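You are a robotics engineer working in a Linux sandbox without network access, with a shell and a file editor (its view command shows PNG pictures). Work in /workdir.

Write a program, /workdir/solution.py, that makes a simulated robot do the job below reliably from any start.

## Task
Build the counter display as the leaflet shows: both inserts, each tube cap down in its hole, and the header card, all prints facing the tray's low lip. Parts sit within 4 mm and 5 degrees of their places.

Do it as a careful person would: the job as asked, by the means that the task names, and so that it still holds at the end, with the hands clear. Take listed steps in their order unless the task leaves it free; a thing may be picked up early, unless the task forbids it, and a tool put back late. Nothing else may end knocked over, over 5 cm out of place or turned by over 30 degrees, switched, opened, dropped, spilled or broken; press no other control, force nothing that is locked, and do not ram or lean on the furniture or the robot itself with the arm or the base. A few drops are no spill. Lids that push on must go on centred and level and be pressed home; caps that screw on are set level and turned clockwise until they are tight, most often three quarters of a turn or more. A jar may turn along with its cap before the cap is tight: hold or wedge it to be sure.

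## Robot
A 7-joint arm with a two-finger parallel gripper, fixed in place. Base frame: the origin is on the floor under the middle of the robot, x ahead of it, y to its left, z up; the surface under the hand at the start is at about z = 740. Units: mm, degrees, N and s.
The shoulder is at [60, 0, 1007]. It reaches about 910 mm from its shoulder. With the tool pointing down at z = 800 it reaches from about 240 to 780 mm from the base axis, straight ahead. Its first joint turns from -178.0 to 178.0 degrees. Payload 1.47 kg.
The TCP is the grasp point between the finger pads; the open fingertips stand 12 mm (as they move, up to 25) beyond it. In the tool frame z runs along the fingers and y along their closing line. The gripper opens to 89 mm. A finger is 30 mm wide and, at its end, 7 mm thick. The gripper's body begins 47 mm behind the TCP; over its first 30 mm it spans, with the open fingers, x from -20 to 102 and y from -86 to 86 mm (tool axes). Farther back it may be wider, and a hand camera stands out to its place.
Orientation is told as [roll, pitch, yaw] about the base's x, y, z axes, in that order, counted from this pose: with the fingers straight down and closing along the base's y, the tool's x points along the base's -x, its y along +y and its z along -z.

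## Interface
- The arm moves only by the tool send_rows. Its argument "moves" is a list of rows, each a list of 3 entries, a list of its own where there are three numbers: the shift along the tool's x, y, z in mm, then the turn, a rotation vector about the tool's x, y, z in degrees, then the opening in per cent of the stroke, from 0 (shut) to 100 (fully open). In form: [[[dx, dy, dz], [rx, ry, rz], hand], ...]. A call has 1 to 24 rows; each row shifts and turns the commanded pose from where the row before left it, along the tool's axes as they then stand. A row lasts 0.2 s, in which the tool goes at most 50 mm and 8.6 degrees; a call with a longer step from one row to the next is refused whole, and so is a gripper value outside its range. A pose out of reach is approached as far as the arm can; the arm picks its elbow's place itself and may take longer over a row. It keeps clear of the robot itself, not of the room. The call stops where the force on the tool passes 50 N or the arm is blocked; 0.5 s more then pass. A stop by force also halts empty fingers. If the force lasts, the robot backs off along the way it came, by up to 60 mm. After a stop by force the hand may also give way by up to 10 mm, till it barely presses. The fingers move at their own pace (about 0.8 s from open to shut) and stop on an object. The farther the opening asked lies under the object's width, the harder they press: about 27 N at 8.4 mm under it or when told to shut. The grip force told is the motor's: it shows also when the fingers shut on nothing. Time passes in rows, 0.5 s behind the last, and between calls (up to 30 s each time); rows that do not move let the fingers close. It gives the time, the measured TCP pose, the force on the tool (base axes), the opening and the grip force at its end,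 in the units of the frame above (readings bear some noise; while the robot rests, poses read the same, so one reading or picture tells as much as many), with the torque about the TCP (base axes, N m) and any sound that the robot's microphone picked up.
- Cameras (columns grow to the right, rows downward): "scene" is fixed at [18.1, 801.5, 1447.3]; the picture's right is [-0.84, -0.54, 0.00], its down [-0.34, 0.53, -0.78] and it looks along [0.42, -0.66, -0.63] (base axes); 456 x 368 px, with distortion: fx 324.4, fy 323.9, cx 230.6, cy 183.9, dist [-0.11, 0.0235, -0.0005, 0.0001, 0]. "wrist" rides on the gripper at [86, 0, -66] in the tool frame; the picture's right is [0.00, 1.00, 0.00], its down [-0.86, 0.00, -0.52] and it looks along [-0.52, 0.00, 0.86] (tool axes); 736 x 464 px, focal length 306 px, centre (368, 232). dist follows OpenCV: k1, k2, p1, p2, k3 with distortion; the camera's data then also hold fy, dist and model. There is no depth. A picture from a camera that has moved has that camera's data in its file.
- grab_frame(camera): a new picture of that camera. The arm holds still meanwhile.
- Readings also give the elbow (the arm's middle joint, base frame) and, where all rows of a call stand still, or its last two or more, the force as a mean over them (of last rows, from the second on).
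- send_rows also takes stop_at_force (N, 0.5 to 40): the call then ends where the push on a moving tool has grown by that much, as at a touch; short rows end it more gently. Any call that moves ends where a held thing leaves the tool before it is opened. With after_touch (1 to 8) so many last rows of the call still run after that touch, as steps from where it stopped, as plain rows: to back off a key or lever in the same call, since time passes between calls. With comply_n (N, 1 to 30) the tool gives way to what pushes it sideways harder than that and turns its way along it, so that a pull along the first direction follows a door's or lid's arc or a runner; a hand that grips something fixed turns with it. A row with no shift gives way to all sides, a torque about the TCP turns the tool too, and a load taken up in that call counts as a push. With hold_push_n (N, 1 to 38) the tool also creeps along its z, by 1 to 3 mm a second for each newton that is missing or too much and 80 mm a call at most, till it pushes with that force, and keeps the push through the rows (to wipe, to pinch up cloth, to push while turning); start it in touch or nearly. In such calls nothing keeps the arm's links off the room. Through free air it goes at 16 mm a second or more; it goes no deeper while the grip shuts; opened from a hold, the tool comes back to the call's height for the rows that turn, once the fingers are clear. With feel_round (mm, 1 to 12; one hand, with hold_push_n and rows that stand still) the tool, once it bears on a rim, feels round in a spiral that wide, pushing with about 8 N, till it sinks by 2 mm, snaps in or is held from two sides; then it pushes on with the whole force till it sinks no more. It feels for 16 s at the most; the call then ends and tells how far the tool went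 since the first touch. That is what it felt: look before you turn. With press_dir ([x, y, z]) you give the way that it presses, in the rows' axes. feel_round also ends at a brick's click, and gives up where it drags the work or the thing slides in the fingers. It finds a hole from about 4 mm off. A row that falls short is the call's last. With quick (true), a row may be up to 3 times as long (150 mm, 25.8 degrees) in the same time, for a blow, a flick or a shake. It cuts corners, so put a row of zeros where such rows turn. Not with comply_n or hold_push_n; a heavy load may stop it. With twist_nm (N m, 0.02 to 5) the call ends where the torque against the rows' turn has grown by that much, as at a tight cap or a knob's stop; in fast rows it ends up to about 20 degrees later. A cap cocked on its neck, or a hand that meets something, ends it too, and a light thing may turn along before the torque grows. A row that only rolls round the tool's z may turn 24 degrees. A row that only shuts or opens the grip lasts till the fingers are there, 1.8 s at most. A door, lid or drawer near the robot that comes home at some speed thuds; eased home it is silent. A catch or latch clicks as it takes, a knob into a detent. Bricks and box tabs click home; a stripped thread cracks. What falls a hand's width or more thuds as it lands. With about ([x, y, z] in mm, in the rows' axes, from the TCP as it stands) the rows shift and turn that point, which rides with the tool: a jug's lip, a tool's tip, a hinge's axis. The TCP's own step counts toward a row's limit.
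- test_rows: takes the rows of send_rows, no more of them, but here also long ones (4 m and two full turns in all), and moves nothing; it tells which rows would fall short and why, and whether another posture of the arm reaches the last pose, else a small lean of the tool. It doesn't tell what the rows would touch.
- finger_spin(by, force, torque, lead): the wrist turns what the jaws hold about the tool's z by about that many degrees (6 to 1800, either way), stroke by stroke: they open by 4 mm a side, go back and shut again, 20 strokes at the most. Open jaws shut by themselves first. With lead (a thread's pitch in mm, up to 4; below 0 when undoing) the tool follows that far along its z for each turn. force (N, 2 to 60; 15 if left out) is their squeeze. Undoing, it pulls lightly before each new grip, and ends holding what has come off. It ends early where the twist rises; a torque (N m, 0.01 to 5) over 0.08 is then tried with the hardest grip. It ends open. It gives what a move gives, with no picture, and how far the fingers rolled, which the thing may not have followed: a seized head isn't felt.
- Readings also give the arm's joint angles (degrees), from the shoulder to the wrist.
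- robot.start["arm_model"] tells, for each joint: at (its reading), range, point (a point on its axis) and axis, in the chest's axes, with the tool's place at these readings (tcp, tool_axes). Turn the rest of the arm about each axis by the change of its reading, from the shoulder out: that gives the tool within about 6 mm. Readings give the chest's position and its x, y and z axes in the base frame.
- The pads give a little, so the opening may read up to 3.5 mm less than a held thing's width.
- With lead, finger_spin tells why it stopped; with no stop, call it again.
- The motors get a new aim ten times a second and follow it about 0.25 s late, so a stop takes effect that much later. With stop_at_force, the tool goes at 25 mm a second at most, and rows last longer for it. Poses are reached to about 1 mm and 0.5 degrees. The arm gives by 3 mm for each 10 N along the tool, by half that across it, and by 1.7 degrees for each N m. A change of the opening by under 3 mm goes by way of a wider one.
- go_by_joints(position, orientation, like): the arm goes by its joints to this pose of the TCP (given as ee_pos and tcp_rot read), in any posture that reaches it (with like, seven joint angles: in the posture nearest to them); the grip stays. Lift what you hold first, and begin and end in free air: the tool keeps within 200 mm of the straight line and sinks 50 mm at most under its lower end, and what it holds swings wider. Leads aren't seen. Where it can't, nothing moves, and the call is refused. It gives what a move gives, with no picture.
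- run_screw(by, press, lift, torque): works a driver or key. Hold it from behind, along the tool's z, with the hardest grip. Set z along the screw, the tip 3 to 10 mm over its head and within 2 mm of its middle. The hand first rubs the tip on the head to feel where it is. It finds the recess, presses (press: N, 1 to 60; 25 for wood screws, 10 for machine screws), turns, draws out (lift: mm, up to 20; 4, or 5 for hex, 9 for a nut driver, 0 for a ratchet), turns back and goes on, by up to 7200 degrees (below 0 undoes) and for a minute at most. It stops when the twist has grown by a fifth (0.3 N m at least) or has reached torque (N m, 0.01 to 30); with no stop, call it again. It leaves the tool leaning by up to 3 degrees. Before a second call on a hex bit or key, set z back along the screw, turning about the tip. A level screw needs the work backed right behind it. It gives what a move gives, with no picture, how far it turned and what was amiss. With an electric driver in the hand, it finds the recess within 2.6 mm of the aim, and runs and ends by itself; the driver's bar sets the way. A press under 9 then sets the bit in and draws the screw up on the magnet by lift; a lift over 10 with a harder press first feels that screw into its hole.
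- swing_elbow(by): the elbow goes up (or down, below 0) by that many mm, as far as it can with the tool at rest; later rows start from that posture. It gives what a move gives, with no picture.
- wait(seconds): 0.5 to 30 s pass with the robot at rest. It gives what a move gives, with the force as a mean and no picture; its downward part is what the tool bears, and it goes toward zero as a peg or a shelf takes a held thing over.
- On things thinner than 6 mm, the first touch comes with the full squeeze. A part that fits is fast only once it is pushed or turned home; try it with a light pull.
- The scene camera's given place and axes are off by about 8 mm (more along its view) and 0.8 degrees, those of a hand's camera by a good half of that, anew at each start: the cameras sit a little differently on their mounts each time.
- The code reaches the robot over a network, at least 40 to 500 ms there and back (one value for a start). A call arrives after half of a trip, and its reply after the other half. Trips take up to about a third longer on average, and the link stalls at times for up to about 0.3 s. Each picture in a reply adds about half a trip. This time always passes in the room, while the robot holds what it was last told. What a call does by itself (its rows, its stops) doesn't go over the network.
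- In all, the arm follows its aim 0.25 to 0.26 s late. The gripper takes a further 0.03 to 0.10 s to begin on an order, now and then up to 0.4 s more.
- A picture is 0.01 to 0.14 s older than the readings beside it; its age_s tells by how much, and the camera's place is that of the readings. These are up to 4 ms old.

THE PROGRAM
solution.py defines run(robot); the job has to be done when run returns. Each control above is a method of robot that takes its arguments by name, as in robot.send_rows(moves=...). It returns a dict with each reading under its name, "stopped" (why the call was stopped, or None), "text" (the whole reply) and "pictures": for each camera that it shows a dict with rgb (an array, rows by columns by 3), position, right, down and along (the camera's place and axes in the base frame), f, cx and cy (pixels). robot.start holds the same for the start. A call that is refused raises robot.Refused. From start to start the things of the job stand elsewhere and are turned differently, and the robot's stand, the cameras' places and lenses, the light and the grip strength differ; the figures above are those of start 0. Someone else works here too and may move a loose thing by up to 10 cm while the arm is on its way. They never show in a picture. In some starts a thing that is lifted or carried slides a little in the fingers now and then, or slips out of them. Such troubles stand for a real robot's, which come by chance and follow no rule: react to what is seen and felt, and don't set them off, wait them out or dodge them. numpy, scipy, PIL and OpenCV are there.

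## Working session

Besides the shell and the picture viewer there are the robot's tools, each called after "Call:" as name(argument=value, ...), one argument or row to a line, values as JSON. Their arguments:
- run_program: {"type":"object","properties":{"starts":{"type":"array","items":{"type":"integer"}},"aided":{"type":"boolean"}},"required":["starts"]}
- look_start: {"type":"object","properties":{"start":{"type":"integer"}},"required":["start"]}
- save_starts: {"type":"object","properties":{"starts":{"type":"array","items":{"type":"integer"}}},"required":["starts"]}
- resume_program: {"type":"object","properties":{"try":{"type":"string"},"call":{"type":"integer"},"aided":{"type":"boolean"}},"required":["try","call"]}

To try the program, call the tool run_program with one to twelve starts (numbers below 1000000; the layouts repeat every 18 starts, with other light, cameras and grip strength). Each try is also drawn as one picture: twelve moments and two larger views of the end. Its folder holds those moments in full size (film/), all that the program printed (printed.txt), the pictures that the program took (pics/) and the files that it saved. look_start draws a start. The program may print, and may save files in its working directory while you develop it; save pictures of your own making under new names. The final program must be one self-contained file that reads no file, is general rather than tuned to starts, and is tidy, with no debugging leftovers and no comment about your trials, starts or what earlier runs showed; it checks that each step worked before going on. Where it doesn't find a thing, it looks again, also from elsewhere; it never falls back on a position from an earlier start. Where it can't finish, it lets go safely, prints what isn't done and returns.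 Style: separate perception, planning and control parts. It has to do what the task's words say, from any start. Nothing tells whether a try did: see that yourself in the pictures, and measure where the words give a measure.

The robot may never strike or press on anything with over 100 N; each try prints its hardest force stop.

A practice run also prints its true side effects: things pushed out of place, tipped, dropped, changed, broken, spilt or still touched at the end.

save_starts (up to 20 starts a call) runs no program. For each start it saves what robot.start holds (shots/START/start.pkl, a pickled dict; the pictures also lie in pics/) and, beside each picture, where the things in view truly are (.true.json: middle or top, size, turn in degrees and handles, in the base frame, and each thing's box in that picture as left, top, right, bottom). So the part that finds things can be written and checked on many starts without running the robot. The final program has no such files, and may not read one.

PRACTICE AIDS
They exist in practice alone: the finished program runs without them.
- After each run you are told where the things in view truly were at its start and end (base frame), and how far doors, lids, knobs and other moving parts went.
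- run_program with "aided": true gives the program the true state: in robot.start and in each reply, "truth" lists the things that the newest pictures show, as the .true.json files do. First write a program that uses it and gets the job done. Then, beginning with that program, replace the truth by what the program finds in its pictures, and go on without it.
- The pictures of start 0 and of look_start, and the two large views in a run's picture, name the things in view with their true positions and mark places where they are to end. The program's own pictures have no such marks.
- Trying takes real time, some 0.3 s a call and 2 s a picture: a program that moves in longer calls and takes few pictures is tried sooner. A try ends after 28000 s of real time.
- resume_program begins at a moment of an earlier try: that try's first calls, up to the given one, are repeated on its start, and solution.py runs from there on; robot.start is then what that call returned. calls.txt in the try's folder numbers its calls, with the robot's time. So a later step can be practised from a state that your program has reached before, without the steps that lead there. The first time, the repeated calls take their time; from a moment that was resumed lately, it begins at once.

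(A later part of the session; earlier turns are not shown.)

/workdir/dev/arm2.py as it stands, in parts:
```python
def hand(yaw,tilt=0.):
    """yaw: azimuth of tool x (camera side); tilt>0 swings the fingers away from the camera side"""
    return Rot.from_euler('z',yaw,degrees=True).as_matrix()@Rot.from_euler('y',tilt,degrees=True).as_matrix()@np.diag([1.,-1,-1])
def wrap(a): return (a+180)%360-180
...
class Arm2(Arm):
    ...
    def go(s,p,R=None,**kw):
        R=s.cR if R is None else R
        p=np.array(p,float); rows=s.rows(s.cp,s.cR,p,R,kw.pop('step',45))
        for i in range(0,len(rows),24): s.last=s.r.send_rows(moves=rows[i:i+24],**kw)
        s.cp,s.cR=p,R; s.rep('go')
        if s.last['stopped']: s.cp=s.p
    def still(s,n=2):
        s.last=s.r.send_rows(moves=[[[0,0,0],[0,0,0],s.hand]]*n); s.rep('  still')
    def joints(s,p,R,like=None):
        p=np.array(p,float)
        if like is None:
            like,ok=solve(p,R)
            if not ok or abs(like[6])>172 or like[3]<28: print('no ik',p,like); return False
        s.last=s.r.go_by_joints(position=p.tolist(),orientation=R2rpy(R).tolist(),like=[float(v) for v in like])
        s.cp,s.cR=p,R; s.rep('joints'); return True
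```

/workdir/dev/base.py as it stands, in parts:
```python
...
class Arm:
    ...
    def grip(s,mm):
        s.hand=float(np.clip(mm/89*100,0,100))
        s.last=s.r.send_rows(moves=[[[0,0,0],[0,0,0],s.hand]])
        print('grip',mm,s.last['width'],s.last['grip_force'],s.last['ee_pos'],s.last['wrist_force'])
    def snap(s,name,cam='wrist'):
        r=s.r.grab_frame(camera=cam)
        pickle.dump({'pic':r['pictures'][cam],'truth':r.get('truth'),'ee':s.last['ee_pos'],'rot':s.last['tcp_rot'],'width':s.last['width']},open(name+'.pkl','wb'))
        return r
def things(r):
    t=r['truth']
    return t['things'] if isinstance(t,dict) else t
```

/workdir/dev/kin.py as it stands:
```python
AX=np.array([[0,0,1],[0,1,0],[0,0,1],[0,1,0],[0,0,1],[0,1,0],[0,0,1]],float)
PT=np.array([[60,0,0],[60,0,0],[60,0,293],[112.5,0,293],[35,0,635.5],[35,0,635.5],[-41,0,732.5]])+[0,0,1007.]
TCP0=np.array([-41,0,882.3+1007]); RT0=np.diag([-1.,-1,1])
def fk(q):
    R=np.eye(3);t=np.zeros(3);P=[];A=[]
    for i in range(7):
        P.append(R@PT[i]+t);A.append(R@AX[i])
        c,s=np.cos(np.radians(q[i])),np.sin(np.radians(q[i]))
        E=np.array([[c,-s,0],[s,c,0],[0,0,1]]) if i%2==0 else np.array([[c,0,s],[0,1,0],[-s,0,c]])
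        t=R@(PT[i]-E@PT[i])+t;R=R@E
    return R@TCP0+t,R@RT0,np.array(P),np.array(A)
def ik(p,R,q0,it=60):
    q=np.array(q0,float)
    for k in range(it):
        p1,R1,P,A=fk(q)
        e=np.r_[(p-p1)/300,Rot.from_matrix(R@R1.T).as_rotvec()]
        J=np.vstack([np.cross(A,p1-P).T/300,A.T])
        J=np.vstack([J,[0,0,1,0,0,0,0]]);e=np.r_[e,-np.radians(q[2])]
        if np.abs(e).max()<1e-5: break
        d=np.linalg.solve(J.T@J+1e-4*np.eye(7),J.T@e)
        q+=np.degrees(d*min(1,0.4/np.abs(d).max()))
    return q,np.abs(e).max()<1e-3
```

View /workdir/view/a.png

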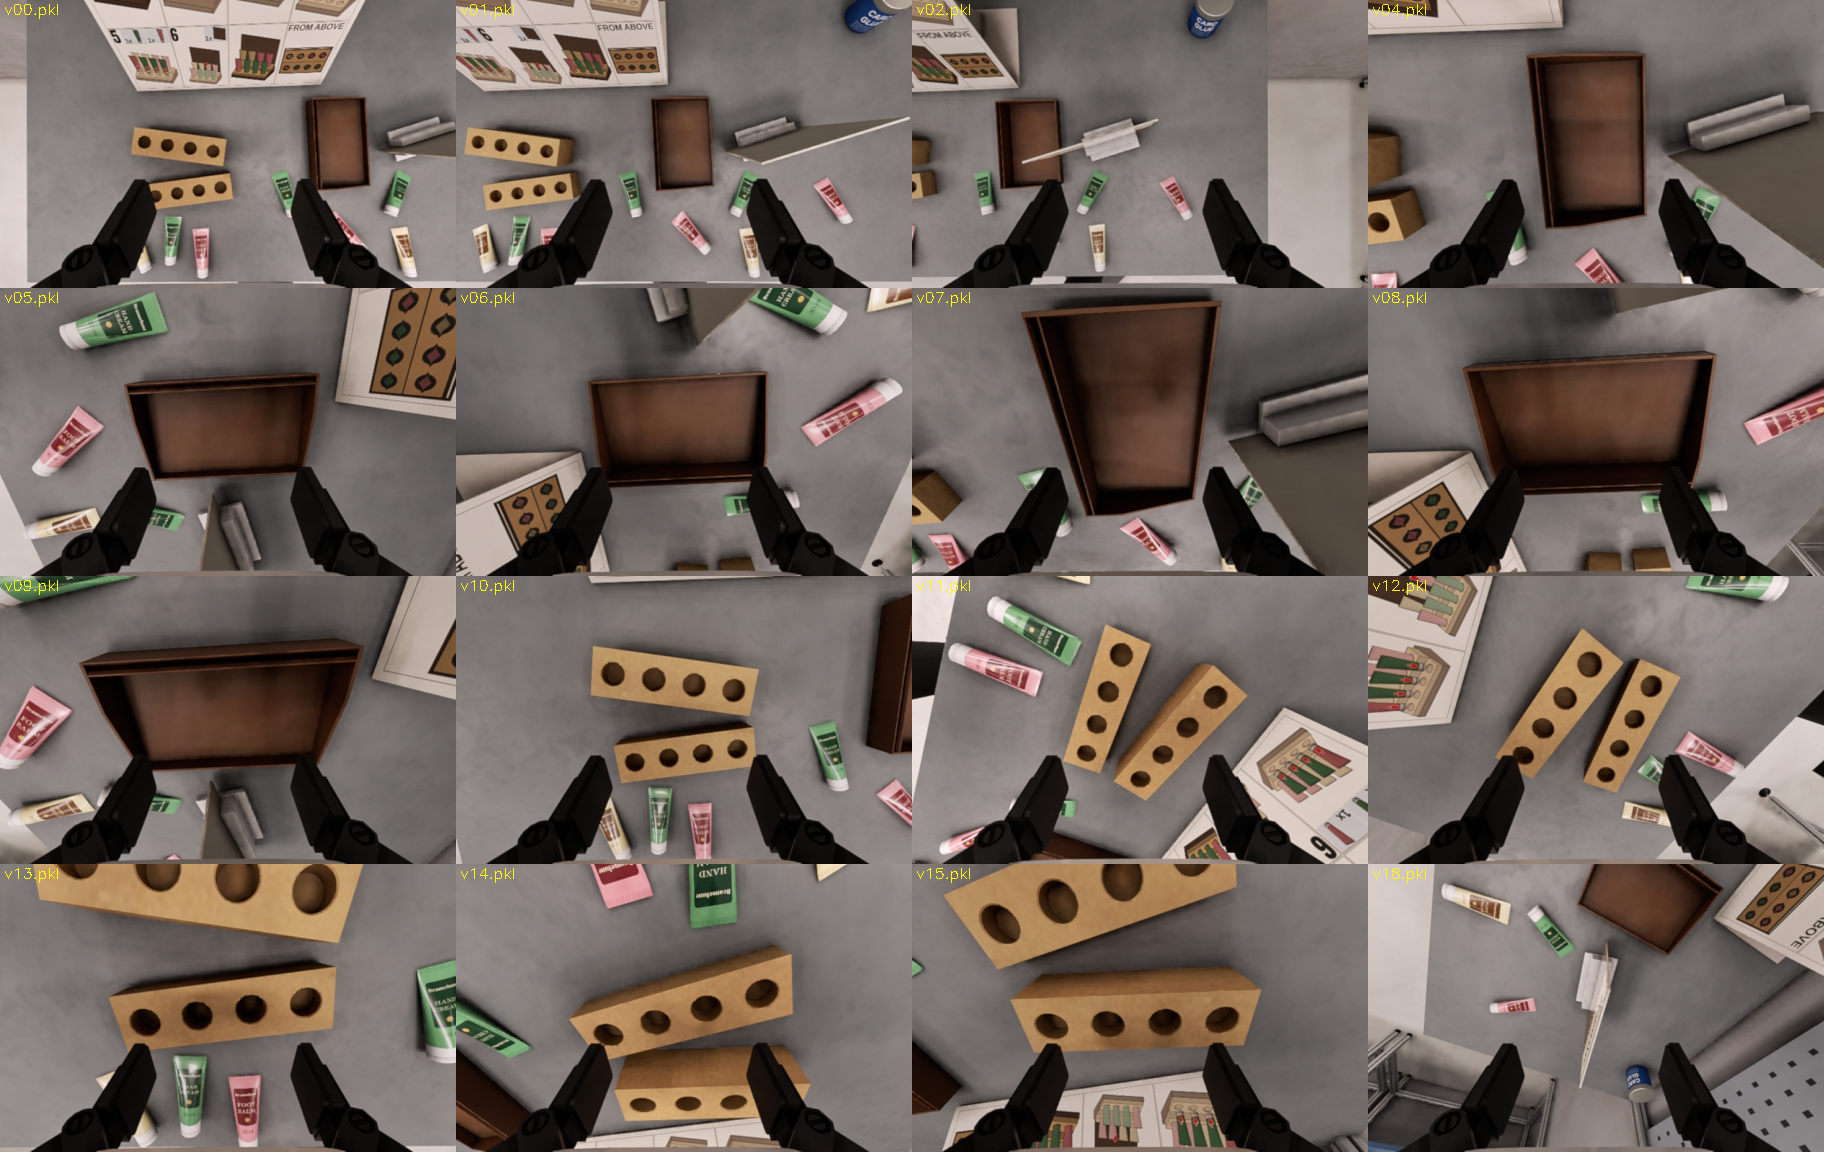

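```bash
cd /workdir; cat > dev/geo.py <<'E'
import numpy as np, cv2, pickle, glob, sys
from scipy.spatial.transform import Rotation as Rot
from scipy.optimize import least_squares
np.set_printoptions(precision=2,suppress=True,linewidth=160)
class V:
    def __init__(s,f):
        d=pickle.load(open(f,'rb'));p=d['pic'];s.d=d;s.rgb=p['rgb'];s.f=p['f'];s.c=np.array([p['cx'],p['cy']])
        M=np.array([p['right'],p['down'],p['along']]).T;u,_,vt=np.linalg.svd(M);s.R=u@vt;s.p=np.array(p['position'],float)
        s.im=cv2.GaussianBlur(s.rgb.astype(np.float32),(0,0),0.6);s.name=f
    def cam(s,he): return s.p+s.R@he[:3], s.R@Rot.from_rotvec(he[3:6],degrees=True).as_matrix()
    def proj(s,X,he):
        p,R=s.cam(he);Y=(X-p)@R
        return Y[...,:2]/Y[...,2:]*s.f*(1+(he[6] if len(he)>6 else 0))+s.c-0.5
    def sample(s,u): return cv2.remap(s.im,u[...,0].astype(np.float32),u[...,1].astype(np.float32),cv2.INTER_LINEAR,borderValue=(0,0,0))
def place(X,q): return X@Rot.from_euler('z',q[2],degrees=True).as_matrix().T+[q[0],q[1],0]
def box(L,W,z0,z1): return np.array([[x*L/2,y*W/2,z] for x in(-1,1) for y in(-1,1) for z in(z0,z1)])
def hull_pts(v,he,Vw,step=5):
    u=v.proj(Vw,he);h=cv2.convexHull(u.astype(np.float32),returnPoints=False)[:,0];c=u[h].mean(0)
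    I=[];J=[];T=[];N=[]
    for i,j in zip(h,np.roll(h,-1)):
        d=u[j]-u[i];l=np.linalg.norm(d)
        if l<6 or l>3000: continue
        n=np.array([d[1],-d[0]])/l;n*=np.sign(n@(u[i]-c))
        t=np.linspace(3/l,1-3/l,max(1,int(l/step)))
        I+=[i]*len(t);J+=[j]*len(t);T+=list(t);N+=[n]*len(t)
    return np.array(I),np.array(J),np.array(T)[:,None],np.array(N)
def chroma(c): return (c[...,0]-c[...,2])/(c.sum(-1)/3+15)
def search(v,u,n,k,mode):
    t=np.arange(-k-1,k+1.01,.25);P=v.sample(u[:,None]+n[:,None]*t[None,:,None])
    g=np.linalg.norm(P[:,8:]-P[:,:-8],axis=2)
    ins=v.sample(u[:,None]+n[:,None]*(t[None,4:-4,None]-2.5));out=v.sample(u[:,None]+n[:,None]*(t[None,4:-4,None]+2.5))
    if mode=='sil': ok=(chroma(ins)>chroma(out)+.12)&(out.sum(-1)>120)&(np.abs(chroma(out))<.3)
    else: ok=(out.sum(-1)>ins.sum(-1)*1.15)&(chroma(out)>.25)&(ins.sum(-1)>15)
    g2=g*ok;b=g2.argmax(1);r=np.arange(len(u));good=(g2[r,b]>15)&(b>0)&(b<g.shape[1]-1)
    b=np.clip(b,1,g.shape[1]-2);den=g[r,b-1]-2*g[r,b]+g[r,b+1]
    good&=(g[r,b]>=g[r,b-1])&(g[r,b]>=g[r,b+1])
    off=t[4:-4][b]+.25*.5*(g[r,b-1]-g[r,b+1])/np.minimum(den,-1e-6)
    good&=(u[:,0]>8)&(u[:,0]<728)&(u[:,1]>8)&(u[:,1]<456)
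    return u+n*off[:,None],good
names=['L','W','Ht','Hl','pitch','r','TL','TW','Hb','Hf','ys','z0']
def models(g):
    L,W,Ht,Hl,pitch,r,TL,TW,Hb,Hf,ys,z0=g
    a=np.linspace(0,2*np.pi,20,endpoint=False)
    hol=lambda H:np.array([[(k-1.5)*pitch+r*np.cos(t),r*np.sin(t),z0+H] for k in range(4) for t in a])
    tray=np.array([[s*TL/2,y,z0+z] for s in(-1,1) for y,z in[(-TW/2,0),(TW/2,0),(TW/2,Hb),(ys,Hb),(-TW/2,Hf)]])
    return [(tray,None),(box(L,W,z0,z0+Ht),hol(Ht)),(box(L,W,z0,z0+Hl),hol(Hl))]
def fit(run,free_f=False):
    vs=[V(f) for f in sorted(glob.glob(run+'/v*.pkl'))][:16]
    T=vs[0].d['truth']+vs[1].d['truth']
    tq=[[t for t in T if n in t['name']][0] for n in('tray','tall','low')]
    x=np.r_[np.zeros(7),np.ravel([[t['centre'][0],t['centre'][1],t['yaw']] for t in tq]),[189,55,54,32,45,14,198,127,38,20,0,740]]
    x0=x.copy()
    for it,k in enumerate([14,10,7,5,3,2,2,2]):
        he=x[:7];M=models(x[16:]);obs=[]
        for vi,v in enumerate(vs):
            for o,(Vx,H) in enumerate(M):
                q=x[7+3*o:10+3*o];Vw=place(Vx,q);p,R=v.cam(he)
                if ((Vw-p)@R[:,2]).min()<60: continue
                I,J,t,N=hull_pts(v,he,Vw)
                tg,good=search(v,v.proj(Vw[I]*(1-t)+Vw[J]*t,he),N,k,'sil')
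                if good.sum()>10: obs.append((vi,o,0,I[good],J[good],t[good],N[good],tg[good]))
                if H is not None and it>1:
                    u=v.proj(place(H,q),he).reshape(4,20,2);d=np.roll(u,-1,1)-np.roll(u,1,1);N=np.stack([d[...,1],-d[...,0]],-1);N/=np.linalg.norm(N,axis=-1,keepdims=True)
                    N*=np.sign((N*(u-u.mean(1,keepdims=True))).sum(-1,keepdims=True));N=N.reshape(-1,2)
                    tg,good=search(v,u.reshape(-1,2),N,k,'hole');I=np.nonzero(good)[0]
                    if good.sum()>10: obs.append((vi,o,1,I,I,np.zeros((len(I),1)),N[good],tg[good]))
        def res(x,split=False):
            M=models(x[16:]);W=[[place(m,x[7+3*o:10+3*o]) if m is not None else None for m in M[o]] for o in range(3)];r=[]
            for vi,o,kind,I,J,t,N,tg in obs:
                A=W[o][kind];r.append(((vs[vi].proj(A[I]*(1-t)+A[J]*t,x[:7])-tg)*N).sum(1))
            if split: return r
            return np.concatenate(r+[(x[16:]-x0[16:])*(10 if it<3 else .02),x[6:7]*(1 if free_f and it>3 else 1e5)])
        x=least_squares(res,x,loss='cauchy',f_scale=max(.4,k/5),max_nfev=8,x_scale='jac').x
    r=res(x,True)
    print(run,'he',x[:6],'df',x[6]*100,'%');print(' pose err',x[7:16]-x0[7:16]);print(' ',{n:round(float(a),2) for n,a in zip(names,x[16:])})
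    print('  med abs',np.median(np.abs(np.concatenate(r))),len(np.concatenate(r)),np.array([np.median(np.abs(np.concatenate([a for a,o in zip(r,obs) if o[0]==vi]+[[0]]))) for vi in range(len(vs))]))
    return vs,x
if __name__=='__main__':
    out={}
    for s in (0,5,16):
        vs,x=fit(f'runs/005_start{s}'); out[s]=x
        fit(f'runs/005_start{s}',True)
    pickle.dump(out,open('dev/cal005.pkl','wb'))
E
time python3 dev/geo.py
```

```text
runs/005_start0 he [ -2.27  -3.04 -11.22  -0.15  -0.32   0.47] df -2.1243142528161094e-05 %
 pose err [ 0.03 -0.49 -0.23 -0.82 -0.28 -0.17 -0.95 -0.07  0.24]
  {'L': 189.0, 'W': 54.91, 'Ht': 53.33, 'Hl': 31.33, 'pitch': 46.91, 'r': 13.33, 'TL': 198.21, 'TW': 126.81, 'Hb': 37.45, 'Hf': 19.29, 'ys': 24.65, 'z0': 740.36}
  med abs 0.2425331018020006 5132 [0.18 0.21 0.18 0.2  0.3  0.32 0.49 0.31 0.22 0.26 0.21 0.24 0.17 0.29 0.39 0.25]
runs/005_start0 he [ -2.39  -2.84 -10.98  -0.11  -0.29   0.47] df -0.22364570080690635 %
 pose err [ 0.01 -0.49 -0.22 -0.84 -0.28 -0.16 -0.96 -0.09  0.26]
  {'L': 188.94, 'W': 54.95, 'Ht': 53.36, 'Hl': 31.35, 'pitch': 46.93, 'r': 13.34, 'TL': 198.06, 'TW': 126.78, 'Hb': 37.48, 'Hf': 19.38, 'ys': 24.35, 'z0': 740.55}
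  med abs 0.23708401948890162 5168 [0.19 0.21 0.18 0.2  0.27 0.37 0.48 0.26 0.21 0.26 0.21 0.22 0.2  0.25 0.36 0.21]
runs/005_start5 he [ -1.46  -2.61 -10.8   -0.14  -0.04   0.58] df -1.6412138213494714e-05 %
 pose err [ 1.27 -0.6   0.37  0.88 -0.15  0.35  0.93 -0.49 -0.26]
  {'L': 188.95, 'W': 54.89, 'Ht': 53.29, 'Hl': 30.91, 'pitch': 46.9, 'r': 13.32, 'TL': 198.15, 'TW': 127.12, 'Hb': 36.95, 'Hf': 18.97, 'ys': 23.3, 'z0': 741.12}
  med abs 0.23861247632786192 4640 [0.21 0.23 0.16 0.23 0.2  0.2  0.27 0.37 0.21 0.17 0.29 0.21 0.21 0.21 0.39 0.3 ]
runs/005_start5 he [ -1.62  -2.5  -10.61  -0.12   0.     0.58] df -0.20123254192249496 %
 pose err [ 1.26 -0.6   0.38  0.87 -0.13  0.35  0.92 -0.5  -0.25]
  {'L': 188.91, 'W': 54.91, 'Ht': 53.31, 'Hl': 30.94, 'pitch': 46.9, 'r': 13.34, 'TL': 198.15, 'TW': 127.08, 'Hb': 36.96, 'Hf': 18.98, 'ys': 23.4, 'z0': 741.3}
  med abs 0.23428755451236766 4678 [0.23 0.23 0.17 0.23 0.2  0.18 0.27 0.33 0.21 0.17 0.3  0.19 0.21 0.21 0.38 0.27]
runs/005_start16 he [ 2.94  0.05 -8.13 -0.12  0.12  0.2 ] df -3.941335365688039e-05 %
 pose err [ 0.55 -0.25  0.04  0.74  0.62  0.29  0.95  0.68  0.48]
  {'L': 189.15, 'W': 55.0, 'Ht': 53.1, 'Hl': 31.21, 'pitch': 46.86, 'r': 13.06, 'TL': 197.74, 'TW': 126.63, 'Hb': 36.94, 'Hf': 19.37, 'ys': 22.59, 'z0': 739.68}
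  med abs 0.26972926670726527 4430 [0.21 0.38 0.23 0.26 0.39 0.46 0.28 0.47 0.22 0.25 0.22 0.25 0.18 0.22 0.48 0.28]
runs/005_start16 he [ 2.84  0.31 -7.86 -0.07  0.15  0.19] df -0.2565257286730486 %
 pose err [ 0.55 -0.25  0.06  0.73  0.64  0.3   0.97  0.67  0.51]
  {'L': 189.08, 'W': 55.02, 'Ht': 53.05, 'Hl': 31.19, 'pitch': 46.86, 'r': 13.06, 'TL': 197.78, 'TW': 126.59, 'Hb': 36.89, 'Hf': 19.25, 'ys': 22.9, 'z0': 739.96}
  med abs 0.2653367677082791 4450 [0.24 0.33 0.18 0.28 0.4  0.55 0.27 0.47 0.23 0.23 0.22 0.24 0.17 0.24 0.44 0.26]
real	0m30.419s
user	0m52.034s
sys	0m0.404s
```

```bash
cd /workdir; cat > dev/meas.py <<'E'
import sys;sys.path.insert(0,'dev')
from geo import *
cal=pickle.load(open('dev/cal005.pkl','rb'));x=cal[0];he=x[:7];z0=x[-1]
def rect(v,he,O,A,B,ra,rb,s,gam=1,grid=5):
    a,b=np.meshgrid(np.arange(ra[0],ra[1],1/s),np.arange(rb[1],rb[0],-1/s))
    u=v.proj(O+a[...,None]*A+b[...,None]*B,he).astype(np.float32)
    im=cv2.remap(v.rgb[:,:,::-1],u[...,0],u[...,1],cv2.INTER_CUBIC)
    im=np.clip((im/255.)**gam*255*(1.3 if gam<1 else 1),0,255).astype(np.uint8).copy()
    for k in range(int(np.ceil(ra[0]/grid))*grid,int(ra[1]),grid):
        c=int((k-ra[0])*s);cv2.line(im,(c,0),(c,12),(0,255,255),1);cv2.putText(im,str(k),(c-8,24),0,.35,(0,255,255))
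    for k in range(int(np.ceil(rb[0]/grid))*grid,int(rb[1]),grid):
        c=int((rb[1]-k)*s);cv2.line(im,(0,c),(12,c),(0,255,255),1);cv2.putText(im,str(k),(14,c+4),0,.35,(0,255,255))
    return im
if __name__=='__main__':
    q=x[7:10];R=Rot.from_euler('z',q[2],degrees=True).as_matrix();O=np.array([q[0],q[1],z0])
    ims=[]
    for f in ['runs/003_start0/h.pkl','runs/003_start0/i.pkl','runs/003_start0/g.pkl','runs/005_start0/v07.pkl','runs/005_start0/v04.pkl']:
        v=V(f)
        ims.append(np.vstack([rect(v,he,O+[0,0,37.6],R[:,0],R[:,1],(-104,-74),(42,68),12,.6),rect(v,he,O+[0,0,19.6],R[:,0],R[:,1],(-104,-74),(-68,-50),12,.6)]))
        for z,rg in ((37.6,(48,66)),(19.6,(-66,-54))):
            y=np.arange(*rg,.25);P=O+[0,0,z]+y[:,None,None]*R[:,1]+np.arange(-60,60,1.)[None,:,None]*R[:,0]
            pr=v.sample(v.proj(P,he)).mean(1)[:,0];g=np.gradient(pr)
            print(f,z,[(float(y[i]),round(float(g[i]),1)) for i in range(1,len(y)-1) if abs(g[i])>.7 and abs(g[i])>=abs(g[i-1]) and abs(g[i])>abs(g[i+1])])
        y=np.arange(-102,-90,.25);P=O+[0,0,37.6]+y[:,None,None]*R[:,0]+np.arange(28,50,1.)[None,:,None]*R[:,1]
        pr=v.sample(v.proj(P,he)).mean(1)[:,0];g=np.gradient(pr)
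        print(f,'side',[(float(y[i]),round(float(g[i]),1)) for i in range(1,len(y)-1) if abs(g[i])>.7 and abs(g[i])>=abs(g[i-1]) and abs(g[i])>abs(g[i+1])])
    top=np.hstack(ims)
    t=[]
    for f in ['runs/003_start0/k.pkl','runs/003_start0/l.pkl','runs/005_start0/v13.pkl']:
        v=V(f);a=np.array([np.cos(np.radians(8)),0,-np.sin(np.radians(8))])
        t.append(rect(v,he,np.array([309,340,748.]),a,np.array([0,1.,0]),(-60,60),(-30,30),5,1,10))
    cv2.imwrite('view/a.png',np.vstack([top,np.hstack(t)]))
E
python3 dev/meas.py
```

```text
runs/003_start0/h.pkl 37.6 [(54.0, 8.0), (55.0, -11.5), (58.0, -6.8), (62.75, 14.6), (64.0, -9.9)]
runs/003_start0/h.pkl 19.6 [(-65.25, 0.8), (-63.25, -6.3), (-61.5, 0.9), (-60.25, -8.0)]
runs/003_start0/h.pkl side [(-100.0, 1.3), (-99.0, -6.8), (-98.0, 1.8), (-96.25, -14.0)]
runs/003_start0/i.pkl 37.6 [(49.75, -2.2), (54.0, 22.0), (55.0, -10.0), (57.75, -10.7), (61.0, 5.2), (63.0, 17.9), (64.25, 4.2), (65.0, -1.0)]
runs/003_start0/i.pkl 19.6 [(-63.0, -3.6), (-61.75, 1.8), (-60.25, -9.0)]
runs/003_start0/i.pkl side [(-100.75, -1.0), (-99.5, 1.3), (-98.75, 9.2), (-96.25, -18.6), (-94.25, -3.8), (-92.0, 1.1)]
runs/003_start0/g.pkl 37.6 [(49.25, -2.6), (52.25, -1.6), (54.25, 16.2), (55.5, -8.7), (58.0, -6.6), (61.5, 4.3), (63.25, 14.2), (64.75, 2.2)]
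runs/003_start0/g.pkl 19.6 [(-63.0, -2.1), (-61.75, 1.6), (-60.0, -8.4)]
runs/003_start0/g.pkl side [(-99.0, -4.1), (-98.0, 2.0), (-96.25, -14.8)]
runs/005_start0/v07.pkl 37.6 [(54.0, 10.4), (55.5, -10.4), (58.5, 1.2), (60.75, 1.1), (63.5, 12.7)]
runs/005_start0/v07.pkl 19.6 [(-65.5, 4.9), (-64.5, -2.4), (-63.75, 1.3), (-62.75, 17.6), (-60.5, -8.6), (-57.0, 1.1)]
runs/005_start0/v07.pkl side [(-100.0, 1.2), (-98.75, -12.4), (-96.0, -14.6)]
runs/005_start0/v04.pkl 37.6 [(53.75, 11.9), (55.25, -12.1), (59.75, 1.8), (63.0, 10.2), (65.25, -1.0)]
runs/005_start0/v04.pkl 19.6 [(-62.75, 13.2), (-60.25, -14.0), (-59.0, 5.2), (-55.75, 1.1)]
runs/005_start0/v04.pkl side [(-99.0, -4.3), (-97.75, 0.8), (-96.25, -9.3)]
```

View /workdir/view/a.png

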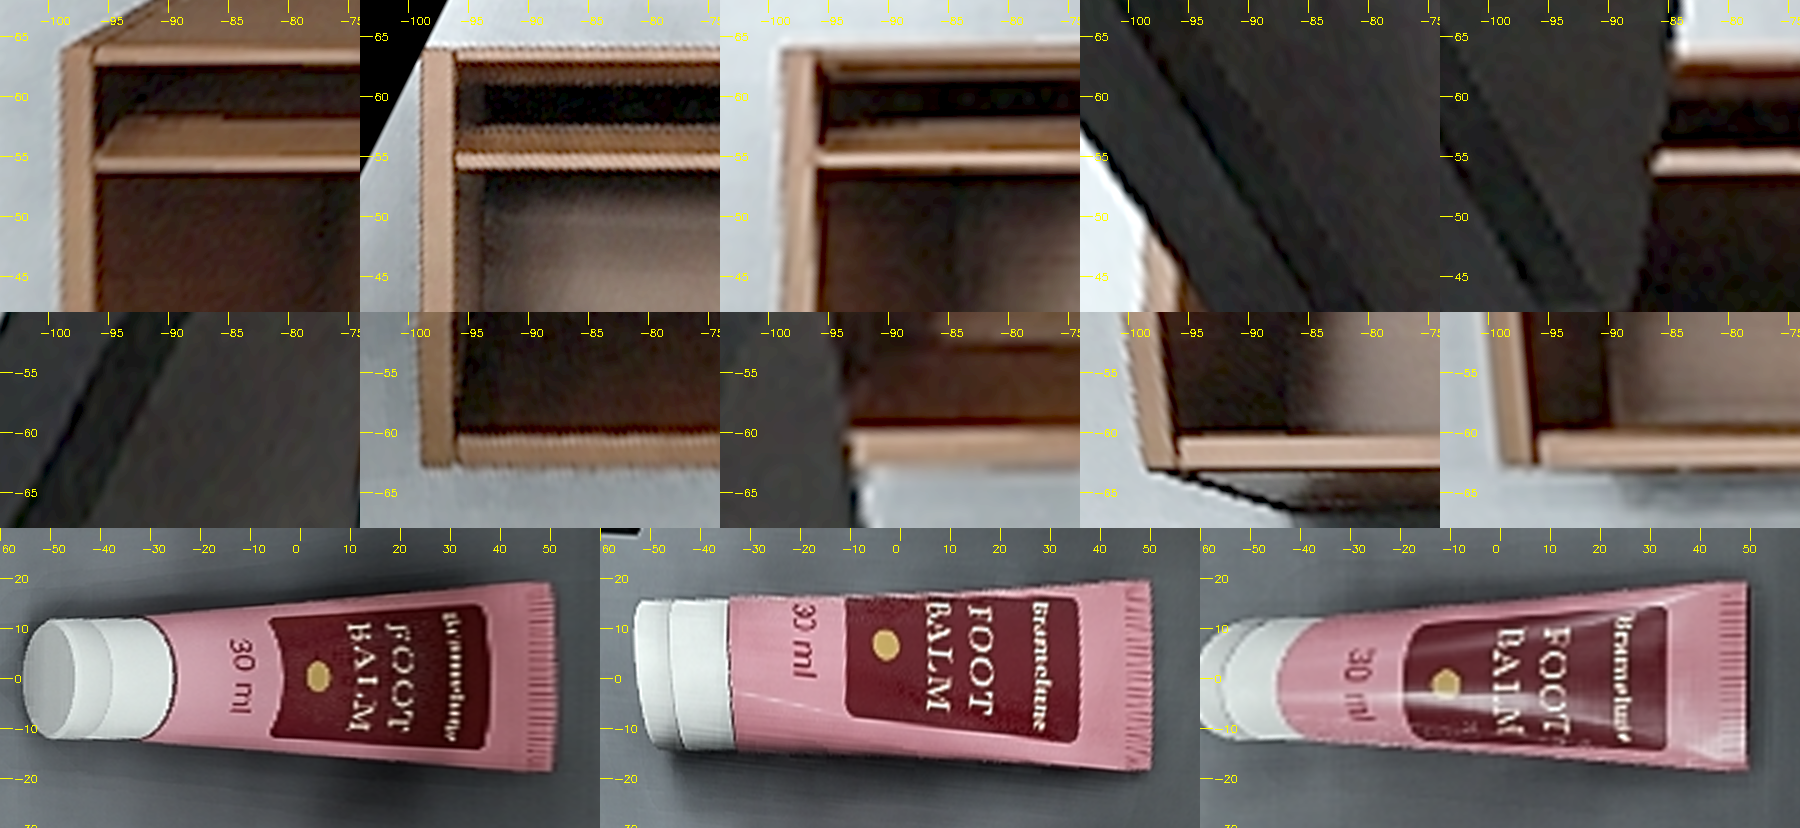

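```bash
cd /workdir; cat >> dev/arm2.py <<'E'
def tip(w): return 12+np.sqrt(55**2-(35.465-(88.6-w)/2)**2)-42.04
def Rz(a): return Rot.from_euler('z',a,degrees=True).as_matrix()
def best_yaw(p,yaws):
    az=np.degrees(np.arctan2(p[1],p[0]-60)); return min(yaws,key=lambda y:abs(wrap(az-y)))
def show(a,name,cam='scene'):
    r=a.snap('t%02d'%a.n,cam); a.n+=1
    L=[t for t in things(r) if name in t['name']]
    L.sort(key=lambda t:np.linalg.norm(np.array(t['centre'])-a.p))
    for t in L[:1]: print('     TRUTH',t['name'],t['centre'],t['yaw'],t['tilt'])
    return L[0] if L else None
E
cat dev/base.py dev/kin.py dev/arm2.py > solution.py; cat >> solution.py <<'E'
def run(robot):
    a=Arm2(robot)
    T=things(robot.start)
    g=lambda n:[t for t in T if n in t['name']][0]
    a.go(a.p+[0,0,1100-a.p[2]])
    a.joints([420,100,1080],hand(0))
    a.grip(0); a.joints([440,60,800],hand(0)); a.go([440,60,770]); a.go([440,60,760],step=1,stop_at_force=3); print(a.last['text'])
    a.go([440,60,900])
    tr=g('tray'); tp=np.array([526.,144.5,740]); ty=88.8
    for name,H,y,depth,zrel in (('tall',54,25.5,13,0.5),('low',32,-31,7,31)):
        t=g(name); c=np.array(t['centre'],float); yaw=best_yaw(c,[t['yaw'],t['yaw']+180])
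        a.grip(72); z=740+H-depth+tip(55)
        a.joints([c[0],c[1],900],hand(yaw)); a.go([c[0],c[1],z]); a.grip(46); a.go([c[0],c[1],z+50]); show(a,name,'wrist')
        d=tp+Rz(ty)@[0,y,0]; yaw=best_yaw(d,[ty,ty+180])
        a.go([c[0],c[1],z+80]); a.joints([d[0],d[1],z+80],hand(yaw)); a.go([d[0],d[1],z+45]); a.still(); show(a,name,'wrist')
        a.go([d[0],d[1],z+3+zrel],step=4,stop_at_force=4); show(a,name,'wrist'); a.grip(60);  print(a.last['text'][-200:]); a.go([d[0],d[1],900]); show(a,name,'wrist'); show(a,'tray','wrist')
    for k,(c,yw,t1,dep) in enumerate((([309,340],-90,30,7),([321,442],-92,30,18),([288,200],-103,22,35))):
        az=yw+90; ax=Rz(az)@[np.cos(np.radians(8)),0,-np.sin(np.radians(8))]
        cen=np.array([*c,748.]); R=hand(az,t1)
        corner=cen+ax*2; corner[2]=741.5
        p=corner-R@[15,0,tip(31)]
        a.grip(48); a.joints(p+[0,0,80],R); show(a,'tube','wrist'); a.go(p+[0,0,10]);a.go(p,step=3,stop_at_force=4); a.grip(20); t=show(a,'tube','wrist')
        a.go(p+[0,0,100]); show(a,'tube','wrist')
        Rt=np.array([Rz(az)@[0,-1,0],np.cross(ax,Rz(az)@[0,-1,0]),ax]).T
        cap=cen-50*ax; Rrel=Rt.T@R; prel=Rt.T@(p-cap)
        spot=np.array([470,400,740.]); best=None
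        Rs=Rz(20); R2=Rs@Rrel; p2=spot+Rs@prel
        print('stand tool z',R2[:,2],p2)
        az2=np.degrees(np.arctan2(p2[1],p2[0]-60))
        like,ok=ik(p2+[0,0,80],R2,[az2,30,0,100,-60,70,60]); print(like,ok)
        a.joints(p2+[0,0,80],R2,like); show(a,'tube','wrist'); a.go(p2+[0,0,8]); a.go(p2-[0,0,4],step=2,stop_at_force=3); show(a,'tube')
        a.grip(55); show(a,'tube'); a.go(a.cp-R2[:,2]*50+[0,0,30]); a.go(a.cp+[0,0,100]); t=show(a,'tube','wrist')
        c=np.array(t['centre'],float); yaw=best_yaw(c,[t['yaw'],t['yaw']+180]); a.grip(35)
        a.joints([c[0],c[1],900],hand(yaw)); show(a,'tube','wrist'); z=840-dep+24.5; a.go([c[0],c[1],z]); a.grip(0); show(a,'tube','wrist'); a.go([c[0],c[1],z+80]); show(a,'tube','wrist')
        d=tp+Rz(ty)@[(k-1.5)*47,25.5,0]; yaw2=ty
        a.joints([d[0],d[1],z+90],hand(yaw2)); a.go([d[0],d[1],z+63]); a.still(); show(a,'tube','wrist'); a.go([d[0],d[1],z+20],step=2,stop_at_force=3); show(a,'tube','wrist'); a.grip(25); a.go([d[0],d[1],980]); show(a,'tube','wrist')
        a.joints([400,300,1000],hand(0))
E
```

```text
(no output)
```

Call:
run_program(
  starts=[0],
  aided=true,
)

```text
start 0: the program crashed; ended at 54 s after 51 calls; force stops 0; side effects: disp tall tube is still touched; picture: runs/006_start0/film.png
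truly, at the start (base frame, mm): display tray middle [526.0, 145.0, 759.0], turned 89.0 degrees; tall display insert middle [532.0, 418.0, 767.0], turned 97.0 degrees; low display insert middle [425.0, 373.0, 756.0], turned -92.0 degrees; header card middle [622.0, -160.0, 848.0], turned -130.0 degrees; body cream travel tube middle [368.0, 531.0, 748.0], turned -82.0 degrees; body cream travel tube middle [312.0, -141.0, 748.0], turned -85.0 degrees; foot balm travel tube middle [309.0, 340.0, 748.0], turned -90.0 degrees; foot balm travel tube middle [406.0, -322.0, 748.0], turned -64.0 degrees; foot balm travel tube middle [370.0, -8.0, 748.0], turned -85.0 degrees; hand cream travel tube middle [321.0, 442.0, 748.0], turned -92.0 degrees; hand cream travel tube middle [323.0, -220.0, 748.0], turned -78.0 degrees; hand cream travel tube middle [288.0, 200.0, 748.0], turned -103.0 degrees; slotted block middle [624.0, -162.0, 757.0], turned -130.0 degrees
truly, at the end (base frame, mm): display tray middle [527.0, 145.0, 759.0], turned 89.0 degrees; tall display insert middle [547.0, 145.0, 771.0], turned 86.0 degrees; low display insert middle [558.0, 144.0, 815.0], turned -91.0 degrees; header card middle [622.0, -160.0, 848.0], turned -130.0 degrees; body cream travel tube middle [368.0, 531.0, 748.0], turned -82.0 degrees; body cream travel tube middle [312.0, -141.0, 748.0], turned -85.0 degrees; foot balm travel tube middle [308.0, 339.0, 849.0], turned -90.0 degrees; foot balm travel tube middle [406.0, -322.0, 748.0], turned -64.0 degrees; foot balm travel tube middle [370.0, -8.0, 748.0], turned -85.0 degrees; hand cream travel tube middle [321.0, 442.0, 748.0], turned -92.0 degrees; hand cream travel tube middle [323.0, -220.0, 748.0], turned -78.0 degrees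; hand cream travel tube middle [288.0, 200.0, 748.0], turned -103.0 degrees; display leaflet middle [749.0, 293.0, 873.0], turned -81.0 degrees
, 815.0] -91.0 0
grip 60 59.5 0.0 [557.6, 142.3, 841.5] [0.6, 0.2, 0.3]
 46.3, -72.9]
elbow: [196.3, 38.4, 1269.3]
joints allow a turn about the tool's z of: [280.0, -110.0]
chest position: [0.1, 0.1, 1006.9]
chest axes: [[1.0, 0.0, 0.0], [0.0, 1.0, 0.0], [0.0, 0.0, 1.0]]
go 44.1 [557. 144. 900.] err [-1.6  0.3  0. ] [-0.2  0.1  0.1]  q [ 16  13   0 112   0  55 -72] F [-0.4, 0.2, 0.1] w 59.5 0.1
     TRUTH low display insert [558.0, 144.0, 815.0] -91.0 0
     TRUTH display tray [527.0, 145.0, 759.0] 89.0 0
grip 48 47.6 0.1 [556.4, 144.9, 900.7] [-0.2, -0.3, -0.3]
joints 48.2 [310. 340. 850.] err [-0.2 -0.2  0. ] [-0.2  0.   0. ]  q [ 41  16   2 116  21  71  33] F [-0.6, 1.0, -0.1] w 47.6 0.1
     TRUTH foot balm travel tube [309.0, 340.0, 748.0] -90.0 98
go 49.5 [310. 340. 780.] err [ 1.3 -0.3 -0.3] [-0.1  0.1  0.1]  q [ 41  25   3 118  22  62  29] F [0.0, -0.5, -0.2] w 47.6 0.1
go 51.0 [310. 340. 770.] err [ 0.1 -0.3  0.4] [-0.1 -0.   0.1]  q [ 41  26   3 118  22  60  29] F [0.0, -0.2, -0.9] w 47.6 0.0
grip 20 30.3 25.8 [310.6, 339.7, 770.9] [-1.2, -0.5, 0.0]
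     TRUTH foot balm travel tube [309.0, 340.0, 748.0] -90.0 98
go 53.5 [310. 340. 870.] err [-0.6 -1.   1.8] [-0.1 -0.   0.1]  q [ 40  14   3 116  20  74  34] F [0.6, -0.2, 0.0] w 30.3 25.1
     TRUTH foot balm travel tube [308.0, 339.0, 849.0] -90.0 98
stand tool z [-0.31711555  0.87126783 -0.37460659] [477.60129013 379.115627   788.15646957]
[ 1.65081145e+01  6.13575396e+01 -3.25383303e-06  7.40977558e+01
 -1.08129776e+02 -7.68576864e+01  4.59715278e+01] True
Traceback (most recent call last):
  File "solution.py", line 134, in run
    a.joints(p2+[0,0,80],R2,like); show(a,'tube','wrist'); a.go(p2+[0,0,8]); a.go(p2-[0,0,4],step=2,stop_at_force=3); show(a,'tube')
    ~~~~~~~~^^^^^^^^^^^^^^^^^^^^^
  File "solution.py", line 92, in joints
    s.last=s.r.go_by_joints(position=p.tolist(),orientation=R2rpy(R).tolist(),like=[float(v) for v in like])
           ~~~~~~~~~~~~~~~~^^^^^^^^^^^^^^^^^^^^^^^^^^^^^^^^^^^^^^^^^^^^^^^^^^^^^^^^^^^^^^^^^^^^^^^^^^^^^^^^^
Refused: it found no way there; nothing moved
```

```bash
cd /workdir; cat runs/006_start0/printed.txt | cut -c1-170 | grep -v "^chest\|^elbow\|^joint \|^joints allow"
```

```text
go 0.8 [ 391.  -26. 1100.] err [1.5 0.4 0.4] [ 0.  -0.1  0.1]  q [  72  -51  -45  118  -34  101 -147] F [0.3, 0.5, -0.2] w 88.6 0.0
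joints 4.8 [ 420.  100. 1080.] err [-0.4 -0.3  0. ] [-0.1  0.1  0. ]  q [ 15 -20   0 119   0  82  15] F [0.2, -0.7, 0.1] w 88.6 0.0
grip 0 0.1 17.9 [420.3, 100.2, 1079.6] [0.7, 0.7, -0.5]
joints 8.2 [440.  60. 800.] err [-0.2 -0.1  0.3] [-0.1  0.3  0. ]  q [ 12   2  -3 146   0  32   9] F [-0.2, 0.1, -0.2] w 0.1 18.0
go 9.0 [440.  60. 770.] err [ 0.2 -1.3 -0.7] [-0.1  0.2  0. ]  q [ 11   8  -2 147   1  26   8] F [0.4, 0.1, 0.9] w 0.1 18.1
go 11.2 [440.  60. 760.] err [0.7 0.  4.5] [-0.1  0.2  0. ] stopped in row 8: the force on the tool changed by as much as was asked; the commanded pose now lies on the ro
time_s: 11.2
ee_pos: [440.7, 60.0, 764.5]
tcp_rot: [0.1, -0.2, -180.0]
wrist_force: [-0.1, -0.2, -0.3]
torque: [0.0, 0.0, 0.02]
width: 0.1
grip_force: 18.2
stopped in row 8: the force on the tool changed by as much as was asked; the commanded pose now lies on the row's line, as far along as the tool got
go 12.6 [440.  60. 900.] err [-1.9  0.3  1.2] [-0.1  0.  -0. ]  q [ 11 -12  -2 141  -1  51  10] F [-0.1, -1.3, -0.3] w 0.1 17.9
grip 72 71.4 0.1 [438.3, 60.4, 901.5] [0.6, 0.2, 0.1]
joints 16.4 [532. 418. 900.] err [-0.7  0.6 -0.1] [ 0.  -0.2 -0.1]  q [ 40  35   2  80  -1  65 -55] F [-0.3, -0.3, 0.1] w 71.4 0.0
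go 17.8 [532. 418. 803.] err [ 0.8 -1.3 -2.3] [-0.2 -0.1  0. ]  q [ 40  42   2  85  -2  53 -54] F [0.2, 0.5, -0.2] w 71.4 0.1
grip 46 55.1 23.4 [532.7, 416.7, 800.5] [-0.4, -0.9, 0.3]
go 20.0 [532. 418. 853.] err [0.2 0.  0.1] [-0.2 -0.1  0. ]  q [ 40  38   3  83  -2  60 -54] F [-0.5, 0.1, 0.3] w 55.1 23.5
     TRUTH tall display insert [532.0, 419.0, 819.0] 97.0 0
go 21.1 [532. 418. 883.] err [-0.4  0.   1.3] [-0.1 -0.1  0. ]  q [ 39  36   3  81  -2  63 -54] F [0.3, 0.6, -0.5] w 55.1 23.5
joints 23.0 [501. 145. 883.] err [ 0.2 -0.2 -0.2] [-0.1  0.2 -0.1]  q [ 21   5  -3 126   0  50 -71] F [-0.4, 0.0, 0.1] w 55.1 23.6
go 23.8 [501. 145. 848.] err [-0.3 -0.1  0.2] [-0.1  0.1 -0.1]  q [ 21   8  -3 128   1  44 -71] F [0.9, 0.7, -0.2] w 55.1 23.1
  still 24.8 [501. 145. 848.] err [-0.8 -0.3 -0.2] [-0.1  0.2 -0.1]  q [ 21   8  -3 128   1  44 -71] F [-0.1, 0.0, 0.2] w 55.1 23.5
     TRUTH tall display insert [499.0, 146.0, 814.0] 89.0 0
go 26.4 [501. 145. 806.] err [-0.5  0.8 31.7] [-0.1  0.2 -0.1] stopped in row 4: the force on the tool changed by as much as was asked; the commanded pose now lies on the
     TRUTH tall display insert [500.0, 147.0, 805.0] 89.0 0
grip 60 59.6 0.1 [500.2, 145.9, 838.1] [0.6, 0.6, 0.9]
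 42.5, -70.8]
go 28.8 [501. 145. 900.] err [2.5 1.3 0.8] [-0.  -0.1 -0.1]  q [ 21   4  -2 124   0  52 -71] F [0.1, 0.0, 0.4] w 59.6 0.0
     TRUTH tall display insert [546.0, 144.0, 771.0] 86.0 90
     TRUTH display tray [526.0, 145.0, 759.0] 89.0 0
grip 72 71.6 0.1 [502.9, 146.2, 900.3] [0.4, -0.2, -0.1]
joints 32.3 [425. 373. 900.] err [ 0.6 -1.3 -0.3] [-0.2  0.   0. ]  q [ 45  14   1 111   0  55 -42] F [0.2, 0.7, -0.3] w 71.6 0.0
go 34.3 [425. 373. 787.] err [-0.6 -1.   1.3] [-0.2  0.   0. ]  q [ 44  24   2 116  -1  39 -42] F [-0.7, 0.5, -0.5] w 71.6 0.0
grip 46 54.7 24.6 [424.6, 372.2, 787.7] [-0.1, -0.4, 0.3]
go 36.5 [425. 373. 837.] err [-1.  -0.7  1.1] [-0.2  0.   0. ]  q [ 44  19   2 115  -1  46 -42] F [-0.2, -0.3, 0.8] w 54.7 24.4
     TRUTH low display insert [424.0, 373.0, 807.0] -92.0 0
go 37.5 [425. 373. 867.] err [ 1.1 -1.1 -0.1] [-0.2  0.1  0.1]  q [ 43  16   2 113  -1  50 -42] F [-0.4, 0.4, -0.8] w 54.7 24.7
joints 38.9 [557. 144. 867.] err [ 0.  -0.3  0.2] [0.  0.  0.1]  q [ 17  16   0 114   0  50 -73] F [-0.6, -0.5, 0.2] w 54.7 23.8
go 39.7 [557. 144. 832.] err [ 1.5 -0.9 10. ] [-0.  -0.2  0. ]  q [ 16  18   0 116   0  46 -73] F [-3.9, -2.1, 15.8] w 54.7 24.3
  still 40.7 [557. 144. 832.] err [ 1.7 -0.8  9.9] [ 0.1 -0.3 -0. ]  q [ 16  18   0 116   0  46 -73] F [-3.0, -0.7, 13.8] w 54.7 24.4
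     TRUTH low display insert [559.0, 144.0, 815.0] -91.0 0
go 41.9 [557. 144. 821.] err [ 1.2 -1.2 20.7] [ 0.1 -0.4  0.1] stopped in row 2: the force on the tool changed by as much as was asked; the commanded pose now lies on the
     TRUTH low display insert [558.0, 144.0, 815.0] -91.0 0
grip 60 59.5 0.0 [557.6, 142.3, 841.5] [0.6, 0.2, 0.3]
 46.3, -72.9]
go 44.1 [557. 144. 900.] err [-1.6  0.3  0. ] [-0.2  0.1  0.1]  q [ 16  13   0 112   0  55 -72] F [-0.4, 0.2, 0.1] w 59.5 0.1
     TRUTH low display insert [558.0, 144.0, 815.0] -91.0 0
     TRUTH display tray [527.0, 145.0, 759.0] 89.0 0
grip 48 47.6 0.1 [556.4, 144.9, 900.7] [-0.2, -0.3, -0.3]
joints 48.2 [310. 340. 850.] err [-0.2 -0.2  0. ] [-0.2  0.   0. ]  q [ 41  16   2 116  21  71  33] F [-0.6, 1.0, -0.1] w 47.6 0.1
     TRUTH foot balm travel tube [309.0, 340.0, 748.0] -90.0 98
go 49.5 [310. 340. 780.] err [ 1.3 -0.3 -0.3] [-0.1  0.1  0.1]  q [ 41  25   3 118  22  62  29] F [0.0, -0.5, -0.2] w 47.6 0.1
go 51.0 [310. 340. 770.] err [ 0.1 -0.3  0.4] [-0.1 -0.   0.1]  q [ 41  26   3 118  22  60  29] F [0.0, -0.2, -0.9] w 47.6 0.0
grip 20 30.3 25.8 [310.6, 339.7, 770.9] [-1.2, -0.5, 0.0]
     TRUTH foot balm travel tube [309.0, 340.0, 748.0] -90.0 98
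go 53.5 [310. 340. 870.] err [-0.6 -1.   1.8] [-0.1 -0.   0.1]  q [ 40  14   3 116  20  74  34] F [0.6, -0.2, 0.0] w 30.3 25.1
     TRUTH foot balm travel tube [308.0, 339.0, 849.0] -90.0 98
stand tool z [-0.31711555  0.87126783 -0.37460659] [477.60129013 379.115627   788.15646957]
[ 1.65081145e+01  6.13575396e+01 -3.25383303e-06  7.40977558e+01
 -1.08129776e+02 -7.68576864e+01  4.59715278e+01] True
Traceback (most recent call last):
  File "solution.py", line 134, in run
    a.joints(p2+[0,0,80],R2,like); show(a,'tube','wrist'); a.go(p2+[0,0,8]); a.go(p2-[0,0,4],step=2,stop_at_force=3); show(a,'tube')
    ~~~~~~~~^^^^^^^^^^^^^^^^^^^^^
  File "solution.py", line 92, in joints
    s.last=s.r.go_by_joints(position=p.tolist(),orientation=R2rpy(R).tolist(),like=[float(v) for v in like])
           ~~~~~~~~~~~~~~~~^^^^^^^^^^^^^^^^^^^^^^^^^^^^^^^^^^^^^^^^^^^^^^^^^^^^^^^^^^^^^^^^^^^^^^^^^^^^^^^^^
Refused: it found no way there; nothing moved
```

```bash
cd /workdir; cat dev/base.py dev/kin.py dev/arm2.py > solution.py; cat >> solution.py <<'E'
def run(robot):
    a=Arm2(robot); a.verbose=False
    a.go(a.p+[0,0,1100-a.p[2]])
    a.joints([420,100,1080],hand(0))
    rng=np.random.default_rng(0)
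    f=lambda e:'(%4.1f %4.1f %4.1f)'%tuple(e)
    def row(d,extra=0):
        a.last=robot.send_rows(moves=[[(a.cR.T@d).tolist(),[0,0,0],100]]+[[[0,0,0],[0,0,0],100]]*extra)
    print('random walk'); a.joints([520,140,900],hand(0)); s=''
    for i in range(12):
        a.go([520,140,900+(40 if i%2==0 else 0)]); s+=f(a.p-a.cp)
    print(s)
    print('steps of 0.3 in x'); s=''; p0=a.p
    for i in range(10): row(np.array([.3,0,0])); s+=f(a.p-p0)
    for i in range(10): row(np.array([-.3,0,0])); s+=f(a.p-p0)
    print(s)
    for mode in ('row1','row1+2','joints'):
        print(mode)
        for k in range(5):
            p=np.array([rng.uniform(450,680),rng.uniform(50,200),860.]); R=hand(rng.uniform(-90,90))
            a.joints(p+[0,0,60],R); s=f(a.p-a.cp)+'|'; a.go(p); s+=f(a.p-p)
            for i in range(5):
                if mode=='joints': a.joints(p,R,a.last['joint angles'])
                else: row(p-a.p,2 if '+' in mode else 0)
                s+=f(a.p-p)
            print(s)
    for kw in (dict(step=2),dict(step=2,stop_at_force=3),dict(step=6,stop_at_force=3)):
        print('descents',kw)
        for k in range(3):
            p=np.array([rng.uniform(450,680),rng.uniform(50,200),860.]); R=hand(rng.uniform(-90,90))
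            a.joints(p,R); s=f(a.p-a.cp)+'|'
            for i in range(6):
                a.go(a.cp-[0,0,6],**dict(kw)); s+=f(a.p-a.cp)+('S' if a.last['stopped'] else '')
            print(s)
E
```

```text
(no output)
```

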